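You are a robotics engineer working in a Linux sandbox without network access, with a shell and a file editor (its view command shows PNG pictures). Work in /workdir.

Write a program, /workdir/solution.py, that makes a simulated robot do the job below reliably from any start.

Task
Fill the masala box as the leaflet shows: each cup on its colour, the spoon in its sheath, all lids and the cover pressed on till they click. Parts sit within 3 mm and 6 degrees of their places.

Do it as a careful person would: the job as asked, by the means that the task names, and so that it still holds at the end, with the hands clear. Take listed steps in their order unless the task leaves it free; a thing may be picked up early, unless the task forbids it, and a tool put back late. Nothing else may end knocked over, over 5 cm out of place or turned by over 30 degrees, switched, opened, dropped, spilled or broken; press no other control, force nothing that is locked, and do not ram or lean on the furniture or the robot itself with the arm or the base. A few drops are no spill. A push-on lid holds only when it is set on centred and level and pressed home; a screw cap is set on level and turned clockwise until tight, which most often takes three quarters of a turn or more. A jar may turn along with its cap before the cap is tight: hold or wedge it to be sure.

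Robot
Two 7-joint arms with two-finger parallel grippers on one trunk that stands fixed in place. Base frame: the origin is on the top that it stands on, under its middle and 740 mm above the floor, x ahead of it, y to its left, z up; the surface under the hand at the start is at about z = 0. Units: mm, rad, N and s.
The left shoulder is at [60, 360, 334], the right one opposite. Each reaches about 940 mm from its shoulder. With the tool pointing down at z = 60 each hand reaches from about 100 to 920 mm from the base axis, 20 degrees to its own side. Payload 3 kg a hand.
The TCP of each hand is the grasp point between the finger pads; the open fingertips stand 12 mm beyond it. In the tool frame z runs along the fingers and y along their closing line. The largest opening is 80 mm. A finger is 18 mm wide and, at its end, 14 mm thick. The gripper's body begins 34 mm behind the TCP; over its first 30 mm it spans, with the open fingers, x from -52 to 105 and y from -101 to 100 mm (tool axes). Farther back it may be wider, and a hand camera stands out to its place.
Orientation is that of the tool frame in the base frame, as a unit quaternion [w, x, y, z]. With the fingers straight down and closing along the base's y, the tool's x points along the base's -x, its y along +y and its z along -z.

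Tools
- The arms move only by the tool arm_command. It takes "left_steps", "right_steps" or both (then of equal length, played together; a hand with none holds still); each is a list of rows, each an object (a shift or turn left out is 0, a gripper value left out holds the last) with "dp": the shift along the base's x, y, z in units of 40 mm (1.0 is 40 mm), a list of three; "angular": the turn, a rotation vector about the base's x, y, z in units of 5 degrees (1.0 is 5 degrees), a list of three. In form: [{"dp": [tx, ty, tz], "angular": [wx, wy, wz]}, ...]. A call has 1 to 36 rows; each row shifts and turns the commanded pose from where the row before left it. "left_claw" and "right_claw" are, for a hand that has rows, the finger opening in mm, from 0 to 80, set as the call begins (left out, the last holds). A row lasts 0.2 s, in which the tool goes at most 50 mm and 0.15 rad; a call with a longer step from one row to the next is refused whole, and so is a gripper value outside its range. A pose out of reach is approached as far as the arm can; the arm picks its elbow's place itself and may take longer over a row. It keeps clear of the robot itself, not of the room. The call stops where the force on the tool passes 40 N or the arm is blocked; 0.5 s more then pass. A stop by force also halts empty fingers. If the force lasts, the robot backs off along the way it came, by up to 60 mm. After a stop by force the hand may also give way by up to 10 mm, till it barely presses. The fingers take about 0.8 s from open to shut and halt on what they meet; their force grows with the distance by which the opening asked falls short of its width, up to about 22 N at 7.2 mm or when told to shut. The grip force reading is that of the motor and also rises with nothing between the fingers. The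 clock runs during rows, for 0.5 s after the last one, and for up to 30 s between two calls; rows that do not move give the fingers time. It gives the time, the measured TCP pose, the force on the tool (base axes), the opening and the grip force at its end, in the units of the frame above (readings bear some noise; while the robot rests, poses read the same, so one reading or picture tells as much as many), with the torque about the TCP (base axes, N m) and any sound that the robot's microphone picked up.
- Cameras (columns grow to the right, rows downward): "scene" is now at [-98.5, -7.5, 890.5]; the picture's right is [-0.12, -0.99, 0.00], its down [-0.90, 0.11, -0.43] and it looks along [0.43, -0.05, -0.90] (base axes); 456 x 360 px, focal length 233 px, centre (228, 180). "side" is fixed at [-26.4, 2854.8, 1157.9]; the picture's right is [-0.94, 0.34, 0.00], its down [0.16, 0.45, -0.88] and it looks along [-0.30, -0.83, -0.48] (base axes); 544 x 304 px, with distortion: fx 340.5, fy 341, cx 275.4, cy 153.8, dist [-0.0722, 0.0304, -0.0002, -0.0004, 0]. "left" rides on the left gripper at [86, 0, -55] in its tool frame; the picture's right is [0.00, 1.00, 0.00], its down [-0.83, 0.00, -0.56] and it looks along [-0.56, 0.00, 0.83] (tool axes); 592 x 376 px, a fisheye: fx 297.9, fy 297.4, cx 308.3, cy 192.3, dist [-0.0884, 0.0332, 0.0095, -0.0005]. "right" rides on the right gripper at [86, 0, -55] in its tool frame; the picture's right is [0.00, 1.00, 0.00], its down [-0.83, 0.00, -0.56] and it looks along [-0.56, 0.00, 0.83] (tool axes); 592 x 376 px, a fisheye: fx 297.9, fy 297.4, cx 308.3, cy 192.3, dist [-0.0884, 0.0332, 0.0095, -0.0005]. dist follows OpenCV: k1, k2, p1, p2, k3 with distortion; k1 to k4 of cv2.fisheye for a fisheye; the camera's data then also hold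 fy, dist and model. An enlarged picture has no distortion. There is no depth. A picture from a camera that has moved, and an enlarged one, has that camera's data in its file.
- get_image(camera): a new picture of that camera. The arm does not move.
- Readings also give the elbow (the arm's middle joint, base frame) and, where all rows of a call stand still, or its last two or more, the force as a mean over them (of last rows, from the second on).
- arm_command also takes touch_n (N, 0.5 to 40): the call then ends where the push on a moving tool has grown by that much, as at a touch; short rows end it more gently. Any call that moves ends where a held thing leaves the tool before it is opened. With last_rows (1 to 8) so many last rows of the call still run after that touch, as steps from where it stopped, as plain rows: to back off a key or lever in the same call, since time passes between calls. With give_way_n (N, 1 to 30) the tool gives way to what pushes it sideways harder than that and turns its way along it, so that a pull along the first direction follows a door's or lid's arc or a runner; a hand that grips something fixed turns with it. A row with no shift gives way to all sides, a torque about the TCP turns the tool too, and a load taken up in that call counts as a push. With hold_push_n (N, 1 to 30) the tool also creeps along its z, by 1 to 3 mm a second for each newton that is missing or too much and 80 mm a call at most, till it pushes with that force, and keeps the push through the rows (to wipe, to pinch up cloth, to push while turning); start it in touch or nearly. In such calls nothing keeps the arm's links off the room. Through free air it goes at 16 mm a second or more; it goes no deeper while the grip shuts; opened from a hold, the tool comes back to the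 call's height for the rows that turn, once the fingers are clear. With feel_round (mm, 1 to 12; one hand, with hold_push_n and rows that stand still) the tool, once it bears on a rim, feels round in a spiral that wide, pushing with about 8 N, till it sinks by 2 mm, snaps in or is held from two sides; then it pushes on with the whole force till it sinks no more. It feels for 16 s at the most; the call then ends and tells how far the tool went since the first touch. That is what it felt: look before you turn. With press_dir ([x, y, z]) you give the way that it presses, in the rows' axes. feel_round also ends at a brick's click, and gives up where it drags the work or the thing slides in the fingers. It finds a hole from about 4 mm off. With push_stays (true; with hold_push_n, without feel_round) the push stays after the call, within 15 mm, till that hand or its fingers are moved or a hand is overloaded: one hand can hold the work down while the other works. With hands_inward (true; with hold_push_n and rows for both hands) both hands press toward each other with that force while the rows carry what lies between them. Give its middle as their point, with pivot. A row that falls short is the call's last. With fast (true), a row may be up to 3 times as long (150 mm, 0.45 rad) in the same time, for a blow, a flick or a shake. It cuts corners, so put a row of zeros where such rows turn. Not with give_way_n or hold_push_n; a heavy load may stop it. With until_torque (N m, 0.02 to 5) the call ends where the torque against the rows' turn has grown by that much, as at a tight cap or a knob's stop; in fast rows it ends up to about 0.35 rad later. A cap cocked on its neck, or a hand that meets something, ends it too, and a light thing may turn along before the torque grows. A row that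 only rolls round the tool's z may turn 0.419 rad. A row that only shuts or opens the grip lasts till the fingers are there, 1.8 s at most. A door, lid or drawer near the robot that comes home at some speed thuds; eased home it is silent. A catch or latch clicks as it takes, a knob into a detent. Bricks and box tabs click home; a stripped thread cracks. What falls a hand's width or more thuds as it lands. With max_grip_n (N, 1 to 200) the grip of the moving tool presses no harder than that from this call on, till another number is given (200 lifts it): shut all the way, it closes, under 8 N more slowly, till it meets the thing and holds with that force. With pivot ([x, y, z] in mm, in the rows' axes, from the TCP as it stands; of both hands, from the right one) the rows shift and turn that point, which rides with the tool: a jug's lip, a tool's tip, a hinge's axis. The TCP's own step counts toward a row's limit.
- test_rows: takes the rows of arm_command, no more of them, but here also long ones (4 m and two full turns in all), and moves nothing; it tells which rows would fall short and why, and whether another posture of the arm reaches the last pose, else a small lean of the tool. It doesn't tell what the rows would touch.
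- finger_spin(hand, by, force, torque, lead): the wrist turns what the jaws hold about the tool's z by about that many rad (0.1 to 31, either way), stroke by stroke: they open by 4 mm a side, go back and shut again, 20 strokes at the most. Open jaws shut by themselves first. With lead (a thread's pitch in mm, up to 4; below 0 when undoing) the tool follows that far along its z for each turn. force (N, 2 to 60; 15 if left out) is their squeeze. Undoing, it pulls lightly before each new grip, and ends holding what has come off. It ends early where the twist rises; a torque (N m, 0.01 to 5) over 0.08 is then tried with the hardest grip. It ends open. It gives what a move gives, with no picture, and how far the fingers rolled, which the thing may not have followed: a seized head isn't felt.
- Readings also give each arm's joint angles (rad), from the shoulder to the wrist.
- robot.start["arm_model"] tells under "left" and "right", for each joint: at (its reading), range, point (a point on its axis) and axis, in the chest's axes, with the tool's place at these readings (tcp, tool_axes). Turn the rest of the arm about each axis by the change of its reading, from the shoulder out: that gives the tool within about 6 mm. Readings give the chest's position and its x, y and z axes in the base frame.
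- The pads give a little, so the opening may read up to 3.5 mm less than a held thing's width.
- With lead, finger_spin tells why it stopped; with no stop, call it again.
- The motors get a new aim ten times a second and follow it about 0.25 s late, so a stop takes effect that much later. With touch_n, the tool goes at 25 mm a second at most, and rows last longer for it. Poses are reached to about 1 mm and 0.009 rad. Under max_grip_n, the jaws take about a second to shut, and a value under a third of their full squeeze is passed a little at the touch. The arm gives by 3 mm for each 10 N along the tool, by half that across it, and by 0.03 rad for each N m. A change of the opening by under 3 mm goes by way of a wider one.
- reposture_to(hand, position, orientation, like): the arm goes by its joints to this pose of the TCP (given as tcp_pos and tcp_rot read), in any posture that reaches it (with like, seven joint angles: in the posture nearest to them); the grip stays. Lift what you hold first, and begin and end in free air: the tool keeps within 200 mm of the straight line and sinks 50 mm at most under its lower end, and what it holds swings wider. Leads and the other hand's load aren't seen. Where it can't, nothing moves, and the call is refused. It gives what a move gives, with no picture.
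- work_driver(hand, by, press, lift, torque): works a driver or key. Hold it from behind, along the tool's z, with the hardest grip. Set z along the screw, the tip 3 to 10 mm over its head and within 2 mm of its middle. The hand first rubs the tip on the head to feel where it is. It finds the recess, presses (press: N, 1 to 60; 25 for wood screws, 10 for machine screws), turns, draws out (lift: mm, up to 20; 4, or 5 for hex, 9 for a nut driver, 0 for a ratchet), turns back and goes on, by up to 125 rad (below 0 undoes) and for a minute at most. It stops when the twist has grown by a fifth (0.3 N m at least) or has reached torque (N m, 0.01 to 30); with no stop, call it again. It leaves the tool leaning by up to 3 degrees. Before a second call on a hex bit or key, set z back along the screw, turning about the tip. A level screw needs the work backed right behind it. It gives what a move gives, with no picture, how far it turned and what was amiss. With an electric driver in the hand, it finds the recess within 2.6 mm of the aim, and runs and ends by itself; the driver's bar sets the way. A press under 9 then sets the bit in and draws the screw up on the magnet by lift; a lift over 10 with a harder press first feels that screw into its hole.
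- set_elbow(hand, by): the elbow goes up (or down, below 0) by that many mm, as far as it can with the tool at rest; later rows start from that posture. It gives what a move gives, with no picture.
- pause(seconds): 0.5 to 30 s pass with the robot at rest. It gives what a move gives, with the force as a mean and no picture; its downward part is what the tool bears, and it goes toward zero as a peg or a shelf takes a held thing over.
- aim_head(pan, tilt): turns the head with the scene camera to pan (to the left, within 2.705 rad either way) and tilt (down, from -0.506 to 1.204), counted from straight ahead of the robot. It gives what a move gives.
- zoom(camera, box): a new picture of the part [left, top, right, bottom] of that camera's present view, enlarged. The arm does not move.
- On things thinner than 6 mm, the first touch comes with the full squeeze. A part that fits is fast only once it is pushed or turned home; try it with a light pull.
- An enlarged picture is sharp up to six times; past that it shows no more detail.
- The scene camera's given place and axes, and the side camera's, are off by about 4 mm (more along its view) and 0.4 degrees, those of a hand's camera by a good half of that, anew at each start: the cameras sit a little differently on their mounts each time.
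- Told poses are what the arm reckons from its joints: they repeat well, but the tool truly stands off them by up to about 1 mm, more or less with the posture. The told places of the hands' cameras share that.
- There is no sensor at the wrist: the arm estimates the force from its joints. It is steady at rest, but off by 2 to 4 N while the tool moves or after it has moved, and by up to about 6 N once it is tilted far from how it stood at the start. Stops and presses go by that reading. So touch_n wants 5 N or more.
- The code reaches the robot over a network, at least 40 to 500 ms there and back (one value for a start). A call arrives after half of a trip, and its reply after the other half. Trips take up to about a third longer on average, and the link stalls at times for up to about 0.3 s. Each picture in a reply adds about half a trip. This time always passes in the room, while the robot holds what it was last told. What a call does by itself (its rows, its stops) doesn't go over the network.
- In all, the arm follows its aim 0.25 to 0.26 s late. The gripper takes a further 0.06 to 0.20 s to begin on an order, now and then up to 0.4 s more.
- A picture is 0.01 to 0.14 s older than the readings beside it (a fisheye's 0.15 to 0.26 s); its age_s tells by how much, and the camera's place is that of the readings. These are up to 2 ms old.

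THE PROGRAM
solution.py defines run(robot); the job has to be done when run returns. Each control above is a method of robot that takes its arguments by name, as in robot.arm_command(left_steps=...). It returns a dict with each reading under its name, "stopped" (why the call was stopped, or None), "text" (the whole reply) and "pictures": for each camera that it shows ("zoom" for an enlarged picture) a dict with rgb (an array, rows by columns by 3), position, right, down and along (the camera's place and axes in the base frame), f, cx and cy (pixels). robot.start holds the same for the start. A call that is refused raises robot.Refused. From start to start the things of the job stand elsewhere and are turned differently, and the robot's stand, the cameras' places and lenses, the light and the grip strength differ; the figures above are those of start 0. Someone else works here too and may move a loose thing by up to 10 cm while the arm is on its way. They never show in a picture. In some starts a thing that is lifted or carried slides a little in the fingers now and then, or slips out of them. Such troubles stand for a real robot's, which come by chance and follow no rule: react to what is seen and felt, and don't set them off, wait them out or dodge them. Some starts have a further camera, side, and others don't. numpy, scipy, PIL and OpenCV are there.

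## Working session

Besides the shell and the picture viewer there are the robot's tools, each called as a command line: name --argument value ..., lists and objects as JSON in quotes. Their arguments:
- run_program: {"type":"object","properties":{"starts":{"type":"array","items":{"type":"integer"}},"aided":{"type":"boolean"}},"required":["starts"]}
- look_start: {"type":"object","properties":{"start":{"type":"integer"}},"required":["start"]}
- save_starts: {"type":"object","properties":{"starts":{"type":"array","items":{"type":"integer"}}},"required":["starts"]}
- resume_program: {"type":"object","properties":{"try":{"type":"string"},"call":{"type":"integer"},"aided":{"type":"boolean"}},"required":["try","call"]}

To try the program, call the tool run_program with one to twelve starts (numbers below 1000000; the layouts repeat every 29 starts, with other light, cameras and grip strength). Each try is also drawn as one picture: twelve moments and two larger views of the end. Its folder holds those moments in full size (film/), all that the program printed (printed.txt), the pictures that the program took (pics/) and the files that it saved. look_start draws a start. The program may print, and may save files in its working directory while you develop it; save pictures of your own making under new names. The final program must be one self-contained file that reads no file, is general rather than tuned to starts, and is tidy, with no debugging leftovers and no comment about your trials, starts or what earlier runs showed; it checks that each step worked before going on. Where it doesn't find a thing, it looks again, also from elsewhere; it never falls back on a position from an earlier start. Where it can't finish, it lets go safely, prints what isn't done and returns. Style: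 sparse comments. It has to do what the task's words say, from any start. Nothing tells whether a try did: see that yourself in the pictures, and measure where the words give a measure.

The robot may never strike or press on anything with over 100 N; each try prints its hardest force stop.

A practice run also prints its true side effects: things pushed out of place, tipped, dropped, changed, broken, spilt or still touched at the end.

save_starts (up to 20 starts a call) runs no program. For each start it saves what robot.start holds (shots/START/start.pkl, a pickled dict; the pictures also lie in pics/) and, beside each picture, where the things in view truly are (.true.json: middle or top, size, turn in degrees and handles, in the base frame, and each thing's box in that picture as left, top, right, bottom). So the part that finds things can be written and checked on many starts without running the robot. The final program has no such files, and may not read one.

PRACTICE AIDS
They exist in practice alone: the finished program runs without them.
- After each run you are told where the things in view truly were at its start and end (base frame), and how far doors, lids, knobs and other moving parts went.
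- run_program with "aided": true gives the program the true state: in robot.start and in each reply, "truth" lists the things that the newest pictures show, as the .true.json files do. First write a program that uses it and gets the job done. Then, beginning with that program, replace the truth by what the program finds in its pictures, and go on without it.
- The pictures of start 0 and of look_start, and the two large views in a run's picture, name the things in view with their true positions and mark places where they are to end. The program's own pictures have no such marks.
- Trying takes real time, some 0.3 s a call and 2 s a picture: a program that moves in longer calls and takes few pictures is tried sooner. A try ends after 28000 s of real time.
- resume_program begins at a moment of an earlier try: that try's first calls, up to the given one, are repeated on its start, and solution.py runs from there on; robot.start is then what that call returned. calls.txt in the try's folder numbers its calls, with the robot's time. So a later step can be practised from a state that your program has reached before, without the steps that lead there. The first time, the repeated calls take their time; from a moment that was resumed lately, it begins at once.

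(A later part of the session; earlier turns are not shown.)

```bash
cd /workdir; cat dev/src/40_rig.py dev/src/50_eyes.py dev/src/55_grips.py
```

```text
# ---------------------------------------------------------------- moving

REST = np.array([330.0, 520.0, 520.0])
MAST_TOP = np.array([-10.0, 0.0, 950.0])


@dataclass
class Approach:
    """The tool's way from free air, through a gate, to where it works."""
    axes: np.ndarray
    start: np.ndarray
    gate: np.ndarray
    end: np.ndarray
    cost: float = 0.0


def pose_only(axes, tcp, cost=0.0):
    return Approach(axes, tcp, tcp, tcp, cost)


class Rig:
    """Moves the arms without touching the room."""

    def __init__(self, robot, room):
        self.robot, self.room, self.state = robot, room, robot.start
        self.arms = [Arm(name, robot.start["arm_model"][name], robot.start["chest position"])
                     for name in ("left", "right")]
        self.failed, self.still = [], False
        for arm, side in zip(self.arms, (1, -1)):
            tcp, axes = REST[None] * [1, side, 1], tool_down([0.0])
            options = arm.inverse(tcp, axes, arm.plain_roll(tcp, axes))[:, 0]
            arm.rest = min(options[arm.slack(options) > 0.1], key=lambda q: abs(q[2]) + abs(q[4]))

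    def read(self, arm, what):
        return np.array(self.state[f"{arm.name}_{what}"])

    def pose(self, arm):
        return self.read(arm, "tcp_pos"), Rotation.from_quat(np.roll(self.read(arm, "tcp_rot"), -1)).as_matrix()

    def joints(self, arm):
        return self.read(arm, "joint angles")

    def other(self, arm):
        return self.arms[arm is self.arms[0]]

    def hand_gap(self, tcp, axes, opening, load=None, skip=()):
        """The distance of a hand and its load to the room, and their points."""
        body = place(HAND_BODY if load is None else np.vstack([HAND_BODY, load.hull()]), tcp, axes)
        fingers = place(finger_points(opening), tcp, axes)
        gaps = self.room.gap(body, skip), self.room.above_floor(body), self.room.gap(fingers, skip, True)
        return np.concatenate(gaps, -1).min(-1), np.concatenate([body, fingers], -2)

    def gaps(self, arm, q, other_q, opening, load=None, skip=()):
        """For rows of joint angles: the distances to the room and to what the robot keeps free round itself."""
        tcp, axes, balls = arm.forward(q)
        room, hand = self.hand_gap(tcp, axes, opening, load, skip)
        links = np.minimum(self.room.gap(balls[:, 4:], skip), self.room.above_floor(balls[:, 4:])) - LINK_RADII[4:]
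        room = np.minimum(room, links.min(1))
        points = np.concatenate([balls[:, 4:], hand], 1)
        radii = np.concatenate([LINK_RADII[4:], np.zeros(hand.shape[1])])
        far = len(LINK_RADII) - 4 - WRIST_BALLS
        own = np.minimum(self.base_gap(points[:, far:], arm.shoulder),
                         self.ball_gap(points[:, far:], balls[:, :3], LINK_RADII[:3]) - 27) - radii[far:]
        other = self.other(arm)
        other_tcp, other_axes, other_balls = other.forward(other_q)
        other_hand = place(np.array([(0, -70, -55), (0, 70, -55), (0, 0, -25), (80, 0, -55)]), other_tcp, other_axes)
        rest = np.min([
            self.ball_gap(points, np.concatenate([other_balls, other_hand], 1), np.r_[LINK_RADII, [55] * 4]) - 72,
            self.base_gap(points, other.shoulder) - 4, self.column_gap(points, MAST_TOP, 92)], 0)
        return room, np.minimum(own.min(1), (rest - radii).min(1))

    def base_gap(self, points, shoulder):
        foot = np.maximum(apart(points, shoulder) - 104, points[..., 2] - 155)
        return np.minimum(foot, self.column_gap(points, shoulder, 80))

    @staticmethod
    def column_gap(points, top, radius):
        return np.hypot(apart(points, top), np.maximum(points[..., 2] - top[2], 0)) - radius

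    @staticmethod
    def ball_gap(points, middles, radii):
        return np.min([np.linalg.norm(points - middles[:, None, k], axis=-1) - r for k, r in enumerate(radii)], 0)

    def postures(self, arm, approaches, opening, skip=(), nearness=0.4, enough=4):
        """The feasible approaches as (cost, approach, joint angles at its start), best first."""
        if approaches:
            ends = (np.array([getattr(a, k) for a in approaches]) for k in ("end", "axes"))
            approaches = [a for a, gap in zip(approaches, self.hand_gap(*ends, opening, None, skip)[0]) if gap > 2]
        if not approaches:
            return []
        spread = np.radians(np.arange(-180, 180, 10))
        which = np.repeat(np.arange(len(approaches)), len(spread))
        axes, start, gate, end, cost = (np.array([getattr(a, k) for a in approaches], float)[which]
                                        for k in ("axes", "start", "gate", "end", "cost"))
        for way in self.failed:
            cost += 3 * ((np.linalg.norm(end - way.end, axis=1) < 20) & (np.abs(axes - way.axes).max((1, 2)) < 0.5))
        roll = arm.plain_roll(end, axes) + np.tile(spread, len(approaches))
        q = np.array([arm.inverse(tcp, axes, roll) for tcp in (start, gate, end)])
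        slack, sweep = arm.slack(q).min(0), np.ptp(q, axis=0)
        branch, i = np.nonzero((slack > 0.07) & (sweep[..., 3:].max(-1) < 0.8))
        q, slack, sweep = q[:, branch, i], slack[branch, i], sweep[branch, i]
        cost = (cost[i] + 5 * np.maximum(0.3 - slack, 0) + 0.6 * np.abs(q[2, :, 2]) + 0.4 * np.abs(q[2, :, 4])
                + 0.5 * sweep.max(1, initial=0) + nearness * np.abs(q[0] - self.joints(arm)).max(1, initial=0))
        for refused in arm.refused:
            cost += 3 * (np.abs(q[0] - refused).max(1, initial=0) < 0.4)
        found, other_q = {}, self.other(arm).rest
        for batch in np.array_split(np.argsort(cost), max(1, len(cost) // 60)):
            if not len(batch) or (len(found) >= enough and cost[batch[0]] > min(f[0] for f in found.values())):
                break
            room, own = np.minimum(self.gaps(arm, q[0, batch], other_q, opening, arm.load, skip),
                                   self.gaps(arm, q[2, batch], other_q, opening, None, skip))
            total = cost[batch] + 0.15 * np.maximum(20 - room, 0) + 0.2 * np.maximum(12 - own, 0)
            for k in np.nonzero((room > 2) & (own > 0))[0]:
                n = which[i[batch[k]]]
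                if total[k] < found.get(n, [np.inf])[0]:
                    found[n] = (total[k], approaches[n], q[0, batch[k]])
        return sorted(found.values(), key=lambda f: f[0])

    def handiest(self, approaches):
        return min(self.arms, key=lambda arm: min((f[0] for f in self.postures(arm, approaches, arm.opening)), default=np.inf))

    def route(self, arm, goal):
        """Joint angles to pass through on a clear way to the goal, by a lazily checked road map."""
        start = self.joints(arm)
        gaps = partial(self.gaps, arm, other_q=self.joints(self.other(arm)), opening=arm.opening, load=arm.load)
        upright = arm.load.axes if arm.load else DOWN
        tcp, axes, _ = arm.forward([start, goal])
        room, own = gaps([start, goal])
        least_room, least_own = min(15, room.min() - 1), min(11, own.min() - 2)
        lowest = min(tcp[:, 2].min() - 15, 130)
        lean = 1.2 if arm.load is None else 0.3 if arm.load.kind == "cup" else 0.7
        lean = max(lean, between(axes @ upright[:, 2], UP).max() + 0.05)

        def fine(q):
            p, r, _ = arm.forward(q)
            a, b = gaps(q)
            return (a > least_room) & (b > least_own) & (p[:, 2] > lowest) & (between(r @ upright[:, 2], UP) < lean)

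        def clear(a, b):
            return fine(np.linspace(a, b, int(np.abs(a - b).max() / 0.04) + 3)[1:-1]).all()

        if clear(start, goal):
            return [goal]
        n = 6000
        share = RANDOM.uniform(-0.1, 1.1, (n, 1))
        via = tcp[0] + share * (tcp[1] - tcp[0]) + RANDOM.normal(size=(n, 3)) * [70, 70, 50] + [15, 0, 25]
        level = rot(2, RANDOM.uniform(-np.pi, np.pi, n)) @ upright.T
        nodes = arm.inverse(via, level, RANDOM.uniform(-np.pi, np.pi, n)).reshape(-1, 7)
        nodes = nodes[arm.slack(nodes) > 0.1]
        detour = np.linalg.norm(nodes - start, axis=1) + np.linalg.norm(nodes - goal, axis=1)
        nodes = nodes[np.argsort(detour * RANDOM.uniform(1, 1.5, len(nodes)))[:700]]
        nodes = np.vstack([start, goal, nodes[fine(nodes)][:350]])
        length = np.linalg.norm(nodes[:, None] - nodes, axis=-1)
        cost, passed = length + 0.25 * length ** 2 + 0.5, set()
        for _ in range(400):
            _, before = dijkstra(cost, indices=0, return_predecessors=True)
            if before[1] < 0:
                break
            way = [1]
            while way[0]:
                way.insert(0, before[way[0]])
            for a, b in zip(way, way[1:]):
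                if (a, b) not in passed and not clear(nodes[a], nodes[b]):
                    cost[a, b] = cost[b, a] = 0
                    break
                passed.add((a, b))
            else:
                k, short = 0, []
                while way[k] != 1:
                    k = next(j for j in range(len(way) - 1, k, -1) if j == k + 1 or clear(nodes[way[k]], nodes[way[j]]))
                    short.append(nodes[way[k]])
                return short
        raise NoWay(f"no clear way for the {arm.name} arm")

    def call(self, arm, control, **arguments):
        """Runs one of the robot's controls and makes sure that the hand still has its load."""
        try:
            self.state = getattr(self.robot, control)(**arguments)
        except self.robot.Refused as why:
            raise NoWay(f"{control} was refused: {why}")
        self.still = control == "pause"
        arm.opening = max(float(self.read(arm, "width")), 0.0)
        if arm.load and (arm.opening < 4 or "left the" in (self.state["stopped"] or "")):
            kind, arm.load = arm.load.kind, None
            raise Lost(f"the {kind} slipped out of the {arm.name} hand")
        return self.state

    def repose(self, arm, goal, halvings=2):
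        """Goes by the joints; in halves where the tool would swing wide or the robot finds no way."""
        start = self.joints(arm)
        tcp, axes, _ = arm.forward(np.linspace(start, goal, 17))
        wide = (np.linalg.norm(tcp - np.linspace(tcp[0], tcp[-1], 17), axis=1).max() > 170
                or tcp[:, 2].min() < tcp[[0, -1], 2].min() - 40)
        if not wide:
            try:
                self.call(arm, "reposture_to", hand=arm.name, position=tcp[-1].tolist(), like=goal.tolist(),
                          orientation=np.roll(Rotation.from_matrix(axes[-1]).as_quat(), 1).tolist())
                if self.state["stopped"]:
                    raise Trouble(self.state["stopped"])
                return
            except NoWay:
                if not halvings:
                    raise
        for q in ((start + goal) / 2, goal):
            self.repose(arm, q, halvings - (not wide))

    def travel(self, arm, goal):
        if np.abs(goal - self.joints(arm)).max() > 0.02:
            for q in self.route(arm, goal):
                self.repose(arm, q)

    def park(self, arm):
        if np.abs(arm.rest - self.joints(arm)).max() > 0.15:
            self.travel(arm, arm.rest)

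    def rows(self, arm, legs, axes):
        """Rows from the tool's pose through (place, row length) pairs; the first leg also turns it."""
        here, now = self.pose(arm)
        spin, rows = Rotation.from_matrix(axes @ now.T).as_rotvec(), []
        for there, step in legs:
            n = int(max(1, np.ceil(np.linalg.norm(there - here) / step), np.ceil(np.linalg.norm(spin) / 0.1)))
            rows += [{"dp": ((there - here) / n / 40).tolist(), "angular": (np.degrees(spin) / n / 5).tolist()}] * n
            here, spin = there, np.zeros(3)
        return {f"{arm.name}_steps": rows}

    def reaches(self, arm, way):
        rows = self.rows(arm, [(way.gate, 25), (way.end, 25)], way.axes)
        return "every row is in reach" in self.robot.test_rows(**rows)["text"]

    def go(self, arm, approaches, skip=()):
        """Goes to the start of the best approach that the arm can follow."""
        self.park(self.other(arm))
        why = f"the {arm.name} arm cannot get there"
        for _ in range(6):
            found = self.postures(arm, approaches, arm.opening, skip)
            if not found:
                break
            _, way, q = found[0]
            approaches = [other for other in approaches if other is not way]
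            try:
                self.travel(arm, q)
                if way.end is way.start or self.reaches(arm, way):
                    return way
            except NoWay as trouble:
                why = trouble
            arm.refused.append(q)
        raise NoWay(why)

    def slide(self, arm, legs, axes=None, **options):
        """Straight moves; tells whether something stopped them."""
        self.call(arm, "arm_command", **self.rows(arm, legs, self.pose(arm)[1] if axes is None else axes), **options)
        return bool(self.state["stopped"]) or "hand out of reach" in self.state["text"]

    def calm(self, arm):
        if not self.still:
            self.call(arm, "pause", seconds=0.5)

    def stay(self, arm, rows=1, **options):
        self.call(arm, "arm_command", **{f"{arm.name}_steps": [{}] * rows}, **options)

    def grip(self, arm, opening, force=200):
        self.stay(arm, **{f"{arm.name}_claw": float(opening)}, max_grip_n=force)
        return arm.opening
# ---------------------------------------------------------------- looking

CAMERA = np.array([86.0, 0.0, -55.0])


def outlooks(point, distance=350):
    """Poses in which the hand camera looks down on a point."""
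    sight = rot(1, np.radians(-24)) @ UP
    axes = [(tool_down(yaw, np.radians(pitch)), cost) for pitch, cost in ((24, 0), (12, 0.5)) for yaw in YAWS]
    return [pose_only(a, point - a @ (distance * sight + CAMERA), cost) for a, cost in axes]


def slant_outlooks(thing, distance=210):
    """Poses in which the hand camera sees a thing aslant."""
    poses = []
    for pitch, cost in ((0, 0), (15, 0), (30, 0.6)):
        for aside in (-0.6, -0.3, 0, 0.3, 0.6):
            sight = unit(np.array([-0.4, aside, 1]))
            for axes in tool_down(YAWS, np.radians(pitch)):
                slant = between(-axes @ sight, thing.axis)
                if 0.55 < slant < 0.85:
                    poses.append(pose_only(axes, thing.at(25) - axes @ (distance * sight + CAMERA), cost))
    return poses


class Eyes:
    """Takes pictures with the hand cameras."""

    def __init__(self, rig):
        self.rig, self.lenses, self.balance = rig, {}, {}
        for arm in rig.arms:
            picture, (tcp, axes) = rig.state["pictures"][arm.name], rig.pose(arm)
            origin, camera = self.told(picture)
            self.lenses[arm] = Lens(picture, (origin - tcp) @ axes, axes.T @ camera)
            self.balance[arm] = np.ones(3, np.float32)

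    @staticmethod
    def told(picture):
        return np.array(picture["position"]), np.array([picture["right"], picture["down"], picture["along"]]).T

    def view(self, arm, picture):
        tcp, axes = self.rig.pose(arm)
        origin, camera = self.told(picture)
        if arm.mount is not None:
            origin, camera = origin + axes @ arm.mount[:3], turn(axes @ arm.mount[3:]) @ camera
        view = View(picture, origin, camera).without(place(body, tcp, axes) for body in hand_bodies(arm.opening))
        if view.fisheye is not None:
            shanks = [(11, s * (arm.opening / 2 + y), -z) for s in (1, -1) for y in range(13, 21) for z in range(16, 25)]
            grey = np.median(view.colour(place(np.array(shanks), tcp, axes)), 0)
            self.balance[arm] = grey.mean() / grey
        view.rgb *= self.balance[arm]
        return view

    def past_load(self, arm, view):
        if arm.load is None or arm.load.kind == "cover":
            return view
        return view.without([arm.load.carried(*self.rig.pose(arm)).hull()])

    def wide(self, arm):
        self.rig.calm(arm)
        return self.past_load(arm, self.view(arm, self.rig.robot.get_image(camera=arm.name)["pictures"][arm.name]))

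    def close(self, arm, points):
        """An enlarged picture that takes in these points."""
        self.rig.calm(arm)
        lens, (tcp, axes) = self.lenses[arm], self.rig.pose(arm)
        uv = lens.project((points - tcp) @ axes)
        half = np.clip(np.ptp(uv, axis=0).max() / 2 + 22, 60, lens.size.min() / 2)
        middle = np.clip((uv.min(0) + uv.max(0)) / 2, half, lens.size - half)
        box = np.clip(np.r_[middle - half, middle + half], 0, np.tile(lens.size, 2))
        return self.view(arm, self.rig.robot.zoom(camera=arm.name, box=box.tolist())["pictures"]["zoom"])
# ---------------------------------------------------------------- holding and placing

# Opening before the grip, width when held, and squeeze.
GRIPS = {"lid": (30, 13, 200), "capped": (30, 13, 200), "cup": (70, 52, 200), "cover": (46, 26, 200),
         "spoon": (28, 15.7, 12)}
PITCH_COSTS = {0: 0, 15: 0.1, 30: 0.8, -15: 0.8, 40: 1.6, -27: 2, 50: 2.5, -38: 3, 58: 3.2, -48: 4, 70: 4}


def holds(kind, awkward=False):
    """The ways to hold a kind of thing, plainest first: the thing in the tool's axes, with a cost."""
    thing = Thing(kind, np.zeros(3))
    if kind == "spoon":
        return [(thing.seen_from(np.array([-5, 0, 53]), tool_down(yaw, np.radians(pitch))), cost)
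                for yaw, pitch, cost in ((0, -10, 0), (np.pi, 10, 3))]
    tips = {"lid": 12.5, "capped": 12.5 + LID_ON_CUP, "cup": 10, "cover": 16}[kind]
    found = []
    for pitch, cost in PITCH_COSTS.items():
        c, s = np.cos(np.radians(pitch)), abs(np.sin(np.radians(pitch)))
        for lean, shy in ((0, 3), (0.17, 0), (-0.17, 0), (0.17, 3), (-0.17, 3)) if awkward else ((0, 0),):
            tcp = [np.sign(pitch) * (max(12 * s - 9 * c, 0) + shy), 0, tips + 12 * c + 9 * s + 20 * abs(lean)]
            found.append((thing.seen_from(np.array(tcp), rot(0, lean) @ tool_down(0, np.radians(pitch))), cost + shy / 3))
    return found


def pitch_of(hold):
    return np.degrees(np.arctan2(hold.axis[0], -hold.axis[2]))


def squared(load):
    """A load as the closing pads leave it: midway between them and square to their faces."""
    height = SIZE[load.kind][1] - 5
    axes = swing(load.axis, load.axis * [1, 0, 1]) @ load.axes
    return replace(load, axes=axes, pos=load.at(height) * [1, 0, 1] - height * axes[:, 2])


@dataclass
class Berth:
    """Where a thing's foot is or is to be, fixed to the thing that is looked at for it."""
    on: Thing
    offset: tuple = (0, 0, 0)
    lift: float = 25
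    back: tuple = (0, 0, -70)
    pitches: tuple = (-90, 90)

    @property
    def foot(self):
        return self.on.pos + self.on.axes @ self.offset

    @property
    def skip(self):
        return () if self.on.kind == "box" else (self.on,)

    def outskirts(self):
        """What a picture of the berth has to take in."""
        if self.on.kind in ("box", "spot"):
            return self.foot + np.vstack([ring(60, z, 8) for z in (0, 30)])
        return self.on.hull()

    def way(self, hold, axes):
        """The approach that turns the tool least from these axes."""
        # What is held too steeply for the hand to clear the table is set down on its edge.
        lean = 0
        if self.on.kind == "spot":
            lean = np.radians(pitch_of(hold) - np.clip(pitch_of(hold), -36, 65 if hold.kind == "capped" else 50))
        if hold.kind == "spoon":
            axes = self.on.axes @ hold.axes.T
        else:
            axes = swing(axes @ rot(1, lean) @ hold.axis, self.on.axis) @ axes
        end = self.foot + SIZE[hold.kind][0] * abs(np.sin(lean)) * UP - axes @ hold.pos
        gate = end + self.lift * self.on.axis
        return Approach(axes, gate + axes @ self.back, gate, end)

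    def ways(self, hold):
        yaws = [0.0] if hold.kind == "spoon" else np.radians(np.arange(0, 360, 10))
        return [self.way(hold, self.on.axes @ rot(2, yaw) @ hold.axes.T) for yaw in yaws]

    def suits(self, hold):
        return self.pitches[0] < pitch_of(hold) < self.pitches[1]
```

```bash
cd /workdir; cat dev/src/60_job.py
```

```text
# ---------------------------------------------------------------- keeping track of the things

SURVEY = {"left": ((500, 350), (250, 350), (250, 100), (500, 100)),
          "right": ((500, -150), (250, -150), (250, -400), (250, -620), (500, -620), (500, -400))}
SURVEY_SHIFTS = ((0, 0), (90, 120), (-70, -90))
SMALL = ("cup", "lid", "capped")


class Lookout:
    """Finds and measures the things."""

    def __init__(self, robot):
        self.room = Room()
        self.rig = Rig(robot, self.room)
        self.eyes = Eyes(self.rig)
        self.seated, self.capped = [], []
        self.stowed = self.surveyed = False

    def one(self, kind):
        things = self.room.all(kind)
        if not things:
            raise Missing(f"no {kind} is to be seen")
        return things[0]

    def cup(self, spice):
        for thing in self.room.things:
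            if thing.spice == spice:
                return thing
        raise Missing(f"the {spice} cup is not to be seen")

    def sightings(self, arm, view, kinds, known=()):
        """(camera's place, thing) pairs from a wide view; small things not yet well known get an enlarged picture."""
        finders = {"box": partial(boxes, seated=self.seated), "cover": covers, "holder": holders}
        seen = [(view.origin, thing) for kind in kinds if kind in finders for thing in finders[kind](view)]
        small = [kind for kind in kinds if kind in SMALL]
        for thing in small_things(view, small) if small else ():
            near = [t.score for _, t in known if t.kind in SMALL and apart(t.at(20), thing.at(20)) < 25]
            if max(near, default=0) < 0.7 and len(near) < 3:
                close = self.eyes.past_load(arm, self.eyes.close(arm, thing.hull()))
                thing = identify(close, thing, small)
                if thing.score > 0.48:
                    seen.append((close.origin, replace(thing, tint=filling(view, thing))))
        return seen

    def survey(self):
        """Looks over the whole table, and again from other places while something is missing."""
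        left = [spice for spice in SEATS if spice not in self.seated]
        unlidded = [spice for spice in left if spice not in self.capped]
        wanted = {"box": 1, "cover": 1, "holder": int(not self.stowed), "cup": len(unlidded), "lid": len(unlidded),
                  "capped": len(left) - len(unlidded)}
        floor, seen = False, []
        for shift in SURVEY_SHIFTS:
            for arm in self.rig.arms:
                for aim in SURVEY[arm.name]:
                    try:
                        self.rig.go(arm, outlooks(np.r_[np.add(aim, shift), 0]))
                    except NoWay:
                        continue
                    view = self.eyes.wide(arm)
                    floor = floor | floor_seen(view)
                    seen += self.sightings(arm, view, [kind for kind in wanted if wanted[kind]], seen)
            self.take_stock(seen, unlidded)
            map_room(floor, self.room)
            if all(len(self.room.all(kind)) >= count for kind, count in wanted.items()):
                break
        self.surveyed = True

    def take_stock(self, seen, unlidded):
        def best(kinds, spacing):
            return best_of([pair for pair in seen if pair[1].kind in kinds], spacing)

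        box, cover = best(["box"], 150)[:1], best(["cover"], 150)[:1]
        small = [t for t in best(SMALL, 40) if all(apart(t.pos, b.pos) > 110 for b in box)]
        cups = name_cups([t for t in small if t.kind == "cup"], unlidded)
        lids = [t for t in small if t.kind == "lid"][:len(unlidded)]
        capped = [replace(t, spice=spice) for t, spice in zip((t for t in small if t.kind == "capped"),
                                                              (s for s in self.capped if s not in self.seated))]
        things = box + cover + cups + lids + capped
        holder = [h for h in best(["holder"], 30) if all(apart(h.pos, t.pos) > SIZE[t.kind][0] for t in things)][:1]
        self.room.things = things + (holder or self.room.all("holder"))
        if not self.stowed:
            self.room.things += [replace(h, kind="spoon") for h in self.room.all("holder")]

    def calibrate(self, arm):
        """Learns how the hand's camera is mounted by turning it over the box."""
        box, shots = self.one("box"), []
        self.rig.go(arm, [pose_only(tool_down(yaw), box.at(170)) for yaw in YAWS])
        tcp, axes = self.rig.pose(arm)
        roll = self.rig.joints(arm)[6]
        for goal in np.clip(roll, arm.low[6] + 1.5, arm.high[6] - 1.5) + np.array([1.2, 0, -1.2]):
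            turned = axes @ rot(2, (goal - roll) * arm.sign[6])
            self.rig.slide(arm, [(tcp, 25)], turned)
            shots.append((self.eyes.close(arm, box.hull()), self.rig.pose(arm)[1]))
        mount, found = mount_error(shots, fit_box(shots[1][0], box, (), [10, 10, 6, 0, 0, 0.1]))
        if found.score < 0.45:
            raise Lost("the box is not where it was seen")
        arm.mount, box.pos, box.axes = mount, found.pos, found.axes

    def measure(self, view, berth):
        """The thing that a berth is fixed to, if it is near where it is thought to be."""
        thing = berth.on
        if thing.kind == "spot":
            points = thing.pos + np.vstack([ring(r, 0, 24) for r in (10, 22, 34)])
            points = points[view.shows(points)]
            return thing if np.sum(~np.any(floor_kinds(view.colour(points)), 0)) < 30 else None
        if thing.kind == "box":
            return measure_box(view, thing, self.seated, berth.offset)
        if thing.kind in ("holder", "spoon"):
            return measure_holder(view, thing)
        if thing.kind == "cup":
            found = fit(view, thing, [5, 5, 0.4 + 3 * thing.tilt, 0, 0, 0])
            return found if found.score > 0.45 and apart(found.pos, thing.pos) < 5 else None
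        found = settle(view, thing, 10)
        return found if found.score > 0.52 else None

    def measure_load(self, arm, view):
        tcp, axes = self.rig.pose(arm)
        load = arm.load.carried(tcp, axes)
        leeway = np.array([3, 2, 1.5, 0.05, 0.1, 0.05] if load.kind == "spoon" else [4, 1.5, 4, 0.04, 0.2, 0.04])
        found = fit(view, load, leeway, None, axes, 24)
        if found.score < 0.55:
            shifted = fit(view, load, 2.5 * leeway, None, axes, 80)
            found = shifted if shifted.score > found.score + 0.1 else found
        if found.score < 0.3:
            raise Trouble(f"the {load.kind} does not sit well in the hand")
        arm.load = found.seen_from(tcp, axes)

    def sight(self, arm, berth):
        """Measures a berth, and the load with it, in one picture."""
        held = [arm.load.carried(*self.rig.pose(arm)).hull()] if arm.load else []
        view = self.eyes.close(arm, np.vstack([berth.outskirts(), *held]))
        if arm.load:
            self.measure_load(arm, view)
        found = self.measure(self.eyes.past_load(arm, view), berth)
        if found:
            berth.on.pos, berth.on.axes = found.pos, found.axes
        return bool(found)

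    def look_down(self, point, arm):
        """Brings this arm's camera over a point, or else the other's; gives the arm."""
        for last in (False, True):
            try:
                self.rig.go(arm, outlooks(point * [1, 1, 0], 300))
                return arm
            except NoWay:
                if last:
                    raise
                arm = self.rig.other(arm)

    def search(self, arm, thing):
        """Looks round for a thing that is no longer where it was."""
        arm = self.look_down(thing.pos, arm)
        kinds = ["holder"] if thing.kind == "spoon" else ["cup", "lid"] if thing.kind in ("cup", "lid") else [thing.kind]
        known = [(None, replace(t, score=1)) for t in self.room.things if t is not thing and t.kind in SMALL]
        found = [t for _, t in self.sightings(arm, self.eyes.wide(arm), kinds, known)
                 if t.kind == thing.kind.replace("spoon", "holder") and apart(t.pos, thing.pos) < 150
                 and (t.kind != "cup" or tint_gap(t.tint, thing.spice) < 0.4)]
        if not found:
            raise Lost(f"the {thing.kind} is not where it was seen")
        best = max(found, key=lambda t: t.score)
        for moved in [thing] + (self.room.all("holder") if thing.kind == "spoon" else []):
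            moved.pos, moved.axes = best.pos, best.axes

    def inspect(self, arm, cup):
        """Measures a cup aslant, as its tilt does not show from straight above."""
        for _ in range(4):
            outlook = self.rig.go(arm, slant_outlooks(cup))
            view = self.eyes.past_load(arm, self.eyes.close(arm, cup.hull()))
            found = max((settle(view, cup, leeway) for leeway in (5, 10)), key=lambda t: t.score)
            if found.score < 0.5 or tint_gap(filling(view, found), cup.spice) > 0.45:
                self.rig.failed.append(outlook)
                self.search(arm, cup)
                continue
            cup.pos, cup.axes, cup.score = found.pos, found.axes, found.score
            if between(view.origin - cup.pos, cup.axis) > 0.4:
                return
        raise Lost(f"the {cup.spice} cup cannot be made out")

    def sits(self, arm, thing, berth):
        """Looks whether what was let go sits in its place."""
        view = self.eyes.close(arm, np.vstack([thing.hull(), berth.on.hull()]))
        box = fit_box(view.without([thing.hull()]), berth.on, self.seated, [8, 8, 0.5, 0, 0, 0.15])
        if box.score > 0.3:
            berth.on.pos, berth.on.axes = box.pos, box.axes
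        shape = raised(LID_TOP, LID_ON_CUP * UP) if thing.kind == "capped" else SHAPES["bowl"]
        found = fit(view, replace(thing, pos=berth.foot), [5, 5, 0.3, 0.12, 0.12, 0.1], shape)
        thing.score = found.score
        return found.score > 0.35 and apart(found.at(40), berth.foot) < 4.5 and found.tilt < 0.1

    def free_spots(self, radius):
        """Flat, free places between the arms, the roomiest first."""
        points = self.room.floor
        level = np.round(points[..., 2] / BOARD_TOP) * BOARD_TOP
        size = int(2 * radius / FLOOR_STEP) + 1
        flat = cv2.erode((np.abs(points[..., 2] - level) < 2).astype(np.uint8), np.ones((size, size))) > 0
        points = np.dstack([points[..., :2], level])[flat]
        room = self.room.gap(points + 10 * UP) - radius
        worth = np.minimum(room, 70) - 0.25 * np.linalg.norm((points[:, :2] - [330, 0]) * [1, 0.6], axis=1)
        worth[(room < 15) | (apart(points, np.array([-10, 0, 0])) < 200) | (points[:, 1] > 420)] = -np.inf
        while np.isfinite(worth.max(initial=-np.inf)):
            spot = points[np.argmax(worth)]
            worth[apart(points, spot) < 50] = -np.inf
            yield Thing("spot", spot)


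# ---------------------------------------------------------------- handling the things

TOUCH = 8.0


class Handler(Lookout):
    """Picks things up, sets them down and presses them on."""

    taken_from = None

    def pick_berth(self, thing):
        if thing.kind == "cover":
            return Berth(thing, back=(0, 0, -105))
        if any(apart(box.pos, thing.pos) < 100 for box in self.room.all("box")):
            return Berth(thing, lift=82, back=(-28, 0, -25))
        return Berth(thing)

    def effort(self, arm, hold, berth):
        found = berth.suits(hold) and self.rig.postures(arm, berth.ways(hold), GRIPS[hold.kind][0], berth.skip, 0, 1)
        return found[0][0] if found else np.inf

    def choose(self, things, onward, awkward=False):
        """The easiest arm, hold and thing; onward(arm, hold) tells the effort of what follows."""
        best = (np.inf, None, None, None)
        for hold, cost in holds(things[0].kind, awkward):
            for arm in self.rig.arms:
                rest = cost + onward(arm, hold) if cost < best[0] else np.inf
                for thing in things:
                    if rest < best[0]:
                        total = rest + self.effort(arm, hold, self.pick_berth(thing))
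                        best = min(best, (total, arm, hold, thing), key=lambda option: option[0])
        return best[1:]

    def hover(self, arm, berth, hold=None):
        """Goes over a berth and looks; gives the way in."""
        for _ in range(5):
            planned = self.rig.go(arm, berth.ways(hold or arm.load), berth.skip)
            if not self.sight(arm, berth):
                if berth.on.kind == "spot":
                    raise NoWay("a place that was free is taken")
                self.rig.failed.append(planned)
                (self.inspect if berth.on.kind == "cup" else self.search)(arm, berth.on)
                continue
            way = berth.way(hold or arm.load, planned.axes)
            if np.linalg.norm(way.end - planned.end) < 15 and np.abs(way.axes - planned.axes).max() < 0.25:
                if self.rig.hand_gap(way.end, way.axes, arm.opening, None, berth.skip)[0] > 0 and self.rig.reaches(arm, way):
                    return way
                self.rig.failed.append(way)
        raise Trouble(f"no way in to the {berth.on.kind} was found")

    def lower(self, arm, way, beyond):
        """Goes through the gate and on until it touches; tells how far short of the end that is."""
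        axis = unit(way.gate - way.end)
        if self.rig.slide(arm, [(way.gate, 15)], way.axes):
            self.rig.failed.append(way)
            raise Trouble(f"the {arm.name} hand was stopped on its way in")
        self.rig.slide(arm, [(way.gate, 5), (way.end + 10 * axis, 5), (way.end - beyond * axis, 2)], way.axes, touch_n=TOUCH)
        return (self.rig.pose(arm)[0] - way.end) @ axis

    def rise(self, arm, way):
        self.rig.slide(arm, [(self.rig.pose(arm)[0] + way.gate - way.end, 10), (way.start, 20)])

    def pick(self, arm, hold, thing):
        opening, width, force = GRIPS[thing.kind]
        if abs(arm.opening - opening) > 2:
            self.rig.grip(arm, opening)
        for _ in range(3):
            way = self.hover(arm, self.pick_berth(thing), hold)
            if self.lower(arm, way, 0) > 2.5:
                self.rig.failed.append(way)
            elif abs(self.rig.grip(arm, 0, force) - width) < 2.5:
                self.room.things.remove(thing)
                self.taken_from = replace(thing, kind="spot")
                arm.load = squared(thing.seen_from(*self.rig.pose(arm)))
                return self.rise(arm, way)
            else:
                self.rig.grip(arm, opening)
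            self.rise(arm, way)
        raise Trouble(f"the {thing.kind} was missed")

    def release(self, arm, way):
        thing, arm.load = arm.load.carried(*self.rig.pose(arm)), None
        self.rig.grip(arm, GRIPS[thing.kind][1] + 10)
        self.rise(arm, way)
        return thing

    def put_down(self, arm):
        kind = arm.load.kind
        if kind == "spoon":
            holder = self.one("holder")
            berths = (Berth(replace(holder, axes=rot(2, yaw)), lift=32) for yaw in YAWS[np.argsort(np.abs(YAWS))])
        elif kind == "cover":
            berths = [Berth(self.taken_from)]
        else:
            berths = (Berth(spot, lift=40, back=(-20, 0, -55)) for spot in self.free_spots(SIZE[kind][0] + 3))
        for berth in islice((berth for berth in berths if self.effort(arm, arm.load, berth) < 8), 6):
            try:
                way = self.hover(arm, berth)
            except NoWay:
                continue
            if self.lower(arm, way, BOARD_TOP + 2) < BOARD_TOP + 3:
                return self.room.things.append(self.release(arm, way))
            self.rise(arm, way)
        raise NoWay(f"there is no place to put the {kind} down")

    def fetch(self, things, onward):
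        """Picks up one of the things in a hold that suits what follows, by way of a free spot if need be."""
        kind = things[0].kind
        for _ in range(3):
            arm, hold, thing = self.choose(things, onward)
            if arm:
                self.pick(arm, hold, thing)
                return arm
            self.shift(things)
            things = self.room.all(kind)[-1:]
        raise NoWay(f"the {kind} cannot be taken to its place")

    def shift(self, things):
        """Moves one of the things to a place that is easier to reach."""
        for awkward in (False, True) if things[0].kind in SMALL else ():
            arm, hold, thing = self.choose(things, lambda arm, hold: 0, awkward)
            if arm:
                self.pick(arm, hold, thing)
                return self.put_down(arm)
        raise NoWay(f"the {things[0].kind} is out of reach")

    def heard_click(self):
        return any(line.startswith("heard") and ("snap" in line or "click" in line)
                   for line in self.rig.state["text"].split("\n"))

    def press_on(self, arm, berth, force):
        """Sets the held lid or cover on and presses till it clicks."""
        for _ in range(3):
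            way = self.hover(arm, berth)
            short = self.lower(arm, way, 4)
            if not self.heard_click() and self.rig.state["stopped"] and short < 5:
                self.rig.slide(arm, [(way.end - (3 + 0.3 * force) * berth.on.axis, 1.5)], way.axes, touch_n=force)
            if self.heard_click():
                return way
            self.rise(arm, way)
            if berth.on.kind == "cup":
                self.inspect(arm, berth.on)
        raise Trouble(f"the {arm.load.kind} did not click")

    def set_in(self, arm, berth):
        """Lowers the load into its seat or sheath and lets go."""
        for _ in range(4):
            way = self.hover(arm, berth)
            short = self.lower(arm, way, 1.5)
            for options in ({}, {"feel_round": 3}):
                if 2.5 < short < (8 if arm.load.kind == "capped" else 21):
                    self.rig.stay(arm, 6, hold_push_n=6, press_dir=[0, 0, -1], **options)
                    short = self.rig.pose(arm)[0][2] - way.end[2]
            if short < 2.5:
                return self.release(arm, way)
            self.rise(arm, way)
        raise Trouble(f"the {arm.load.kind} did not go into its place")

    def leave(self, arm, thing, berth):
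        """Makes sure that what was let go is in its place."""
        if not self.sits(arm, thing, berth):
            self.rig.go(arm, outlooks(berth.foot, 250))
            if not self.sits(arm, thing, berth):
                raise Lost(f"the {thing.kind} does not sit in its place")

    def clear_hands(self):
        for arm in self.rig.arms:
            tcp, axes = self.rig.pose(arm)
            if arm.load is None and arm.opening < 20:
                self.rig.grip(arm, 26)
            if tcp[2] < 140:
                self.rig.slide(arm, [(tcp + 25 * UP, 10), (np.r_[tcp[:2], 150], 20)])
            if arm.load:
                self.put_down(arm)

    def let_go(self):
        """Sets whatever is still held down right where it is."""
        for arm in self.rig.arms:
            if arm.load:
                tcp, axes = self.rig.pose(arm)
                end = tcp - arm.load.carried(tcp, axes).pos[2] * UP
                way = Approach(axes, tcp, end + 90 * UP, end)
                self.lower(arm, way, 2)
                self.release(arm, way)


# ---------------------------------------------------------------- the job

class Job(Handler):
    def prepare(self):
        for arm in self.rig.arms:
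            if arm.mount is None:
                self.calibrate(arm)

    def stow_spoon(self):
        berth = Berth(self.one("box"), SHEATH, 32)
        arm = self.fetch([self.one("spoon")], partial(self.effort, berth=berth))
        self.leave(arm, self.set_in(arm, berth), berth)
        self.stowed = True

    def fill(self, spice):
        seat = Berth(self.one("box"), SEATS[spice], 82, (-28, 0, -25), (-20, 35))
        arm = None if spice in self.capped else self.cap(spice, seat)
        arm = arm or self.fetch([self.cup(spice)], partial(self.effort, berth=seat))
        self.leave(arm, self.set_in(arm, seat), seat)
        self.seated.append(spice)

    def cap(self, spice, seat):
        """Presses a lid on the cup; gives the arm if it can go on to the seat with the same hold."""
        def berth():
            return Berth(self.cup(spice), LID_ON_CUP * UP, back=(-8, 0, -70), pitches=(-5, 55))

        def onward(arm, hold):
            effort = self.effort(arm, hold, berth())
            as_cup = replace(hold, kind="capped", pos=hold.at(-LID_ON_CUP))
            return effort + (effort < np.inf and min(self.effort(arm, as_cup, seat), 4))

        self.one("lid")
        self.inspect(self.rig.handiest(slant_outlooks(self.cup(spice))), self.cup(spice))
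        if all(self.effort(arm, hold, berth()) == np.inf for hold, _ in holds("lid") for arm in self.rig.arms):
            self.shift([self.cup(spice)])
        arm = self.fetch(self.room.all("lid"), onward)
        way = self.press_on(arm, berth(), 13)
        self.capped.append(spice)
        self.room.things.remove(self.cup(spice))
        arm.load = replace(arm.load, kind="capped", pos=arm.load.at(-LID_ON_CUP), spice=spice)
        self.rise(arm, way)
        if self.effort(arm, arm.load, seat) < 6:
            return arm
        self.put_down(arm)

    def close(self):
        berth = Berth(self.one("box"), COVER_ON_BOX * UP, 30, (0, 0, -60), (-5, 20))
        arm = self.fetch([self.one("cover")], partial(self.effort, berth=berth))
        self.release(arm, self.press_on(arm, berth, 18))

    def attempt(self, name, step):
        """Runs a step, again and again after clearing the hands and looking anew."""
        missing = 0
        for tries in range(10):
            try:
                if tries:
                    self.clear_hands()
                if not self.surveyed:
                    self.survey()
                step()
                return True
            except Trouble as trouble:
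                print(f"{name}: {trouble}")
                self.surveyed &= not isinstance(trouble, Lost) and tries == 0
                missing += isinstance(trouble, Missing)
                if missing > 1:
                    break
        return False

    def finish(self):
        for move in (self.clear_hands, self.let_go, *(partial(self.rig.park, arm) for arm in self.rig.arms)):
            try:
                move()
            except Trouble as trouble:
                print(f"while clearing the hands: {trouble}")


def run(robot):
    job = Job(robot)
    steps = [("cameras checked", job.prepare), ("spoon in its sheath", job.stow_spoon),
             *((f"{spice} cup capped and seated", partial(job.fill, spice)) for spice in SEATS),
             ("cover pressed on", job.close)]
    while steps and job.attempt(*steps[0]):
        steps.pop(0)
    job.finish()
    print("Not done: " + "; ".join(name for name, _ in steps) if steps else "The masala box is filled and closed.")
```

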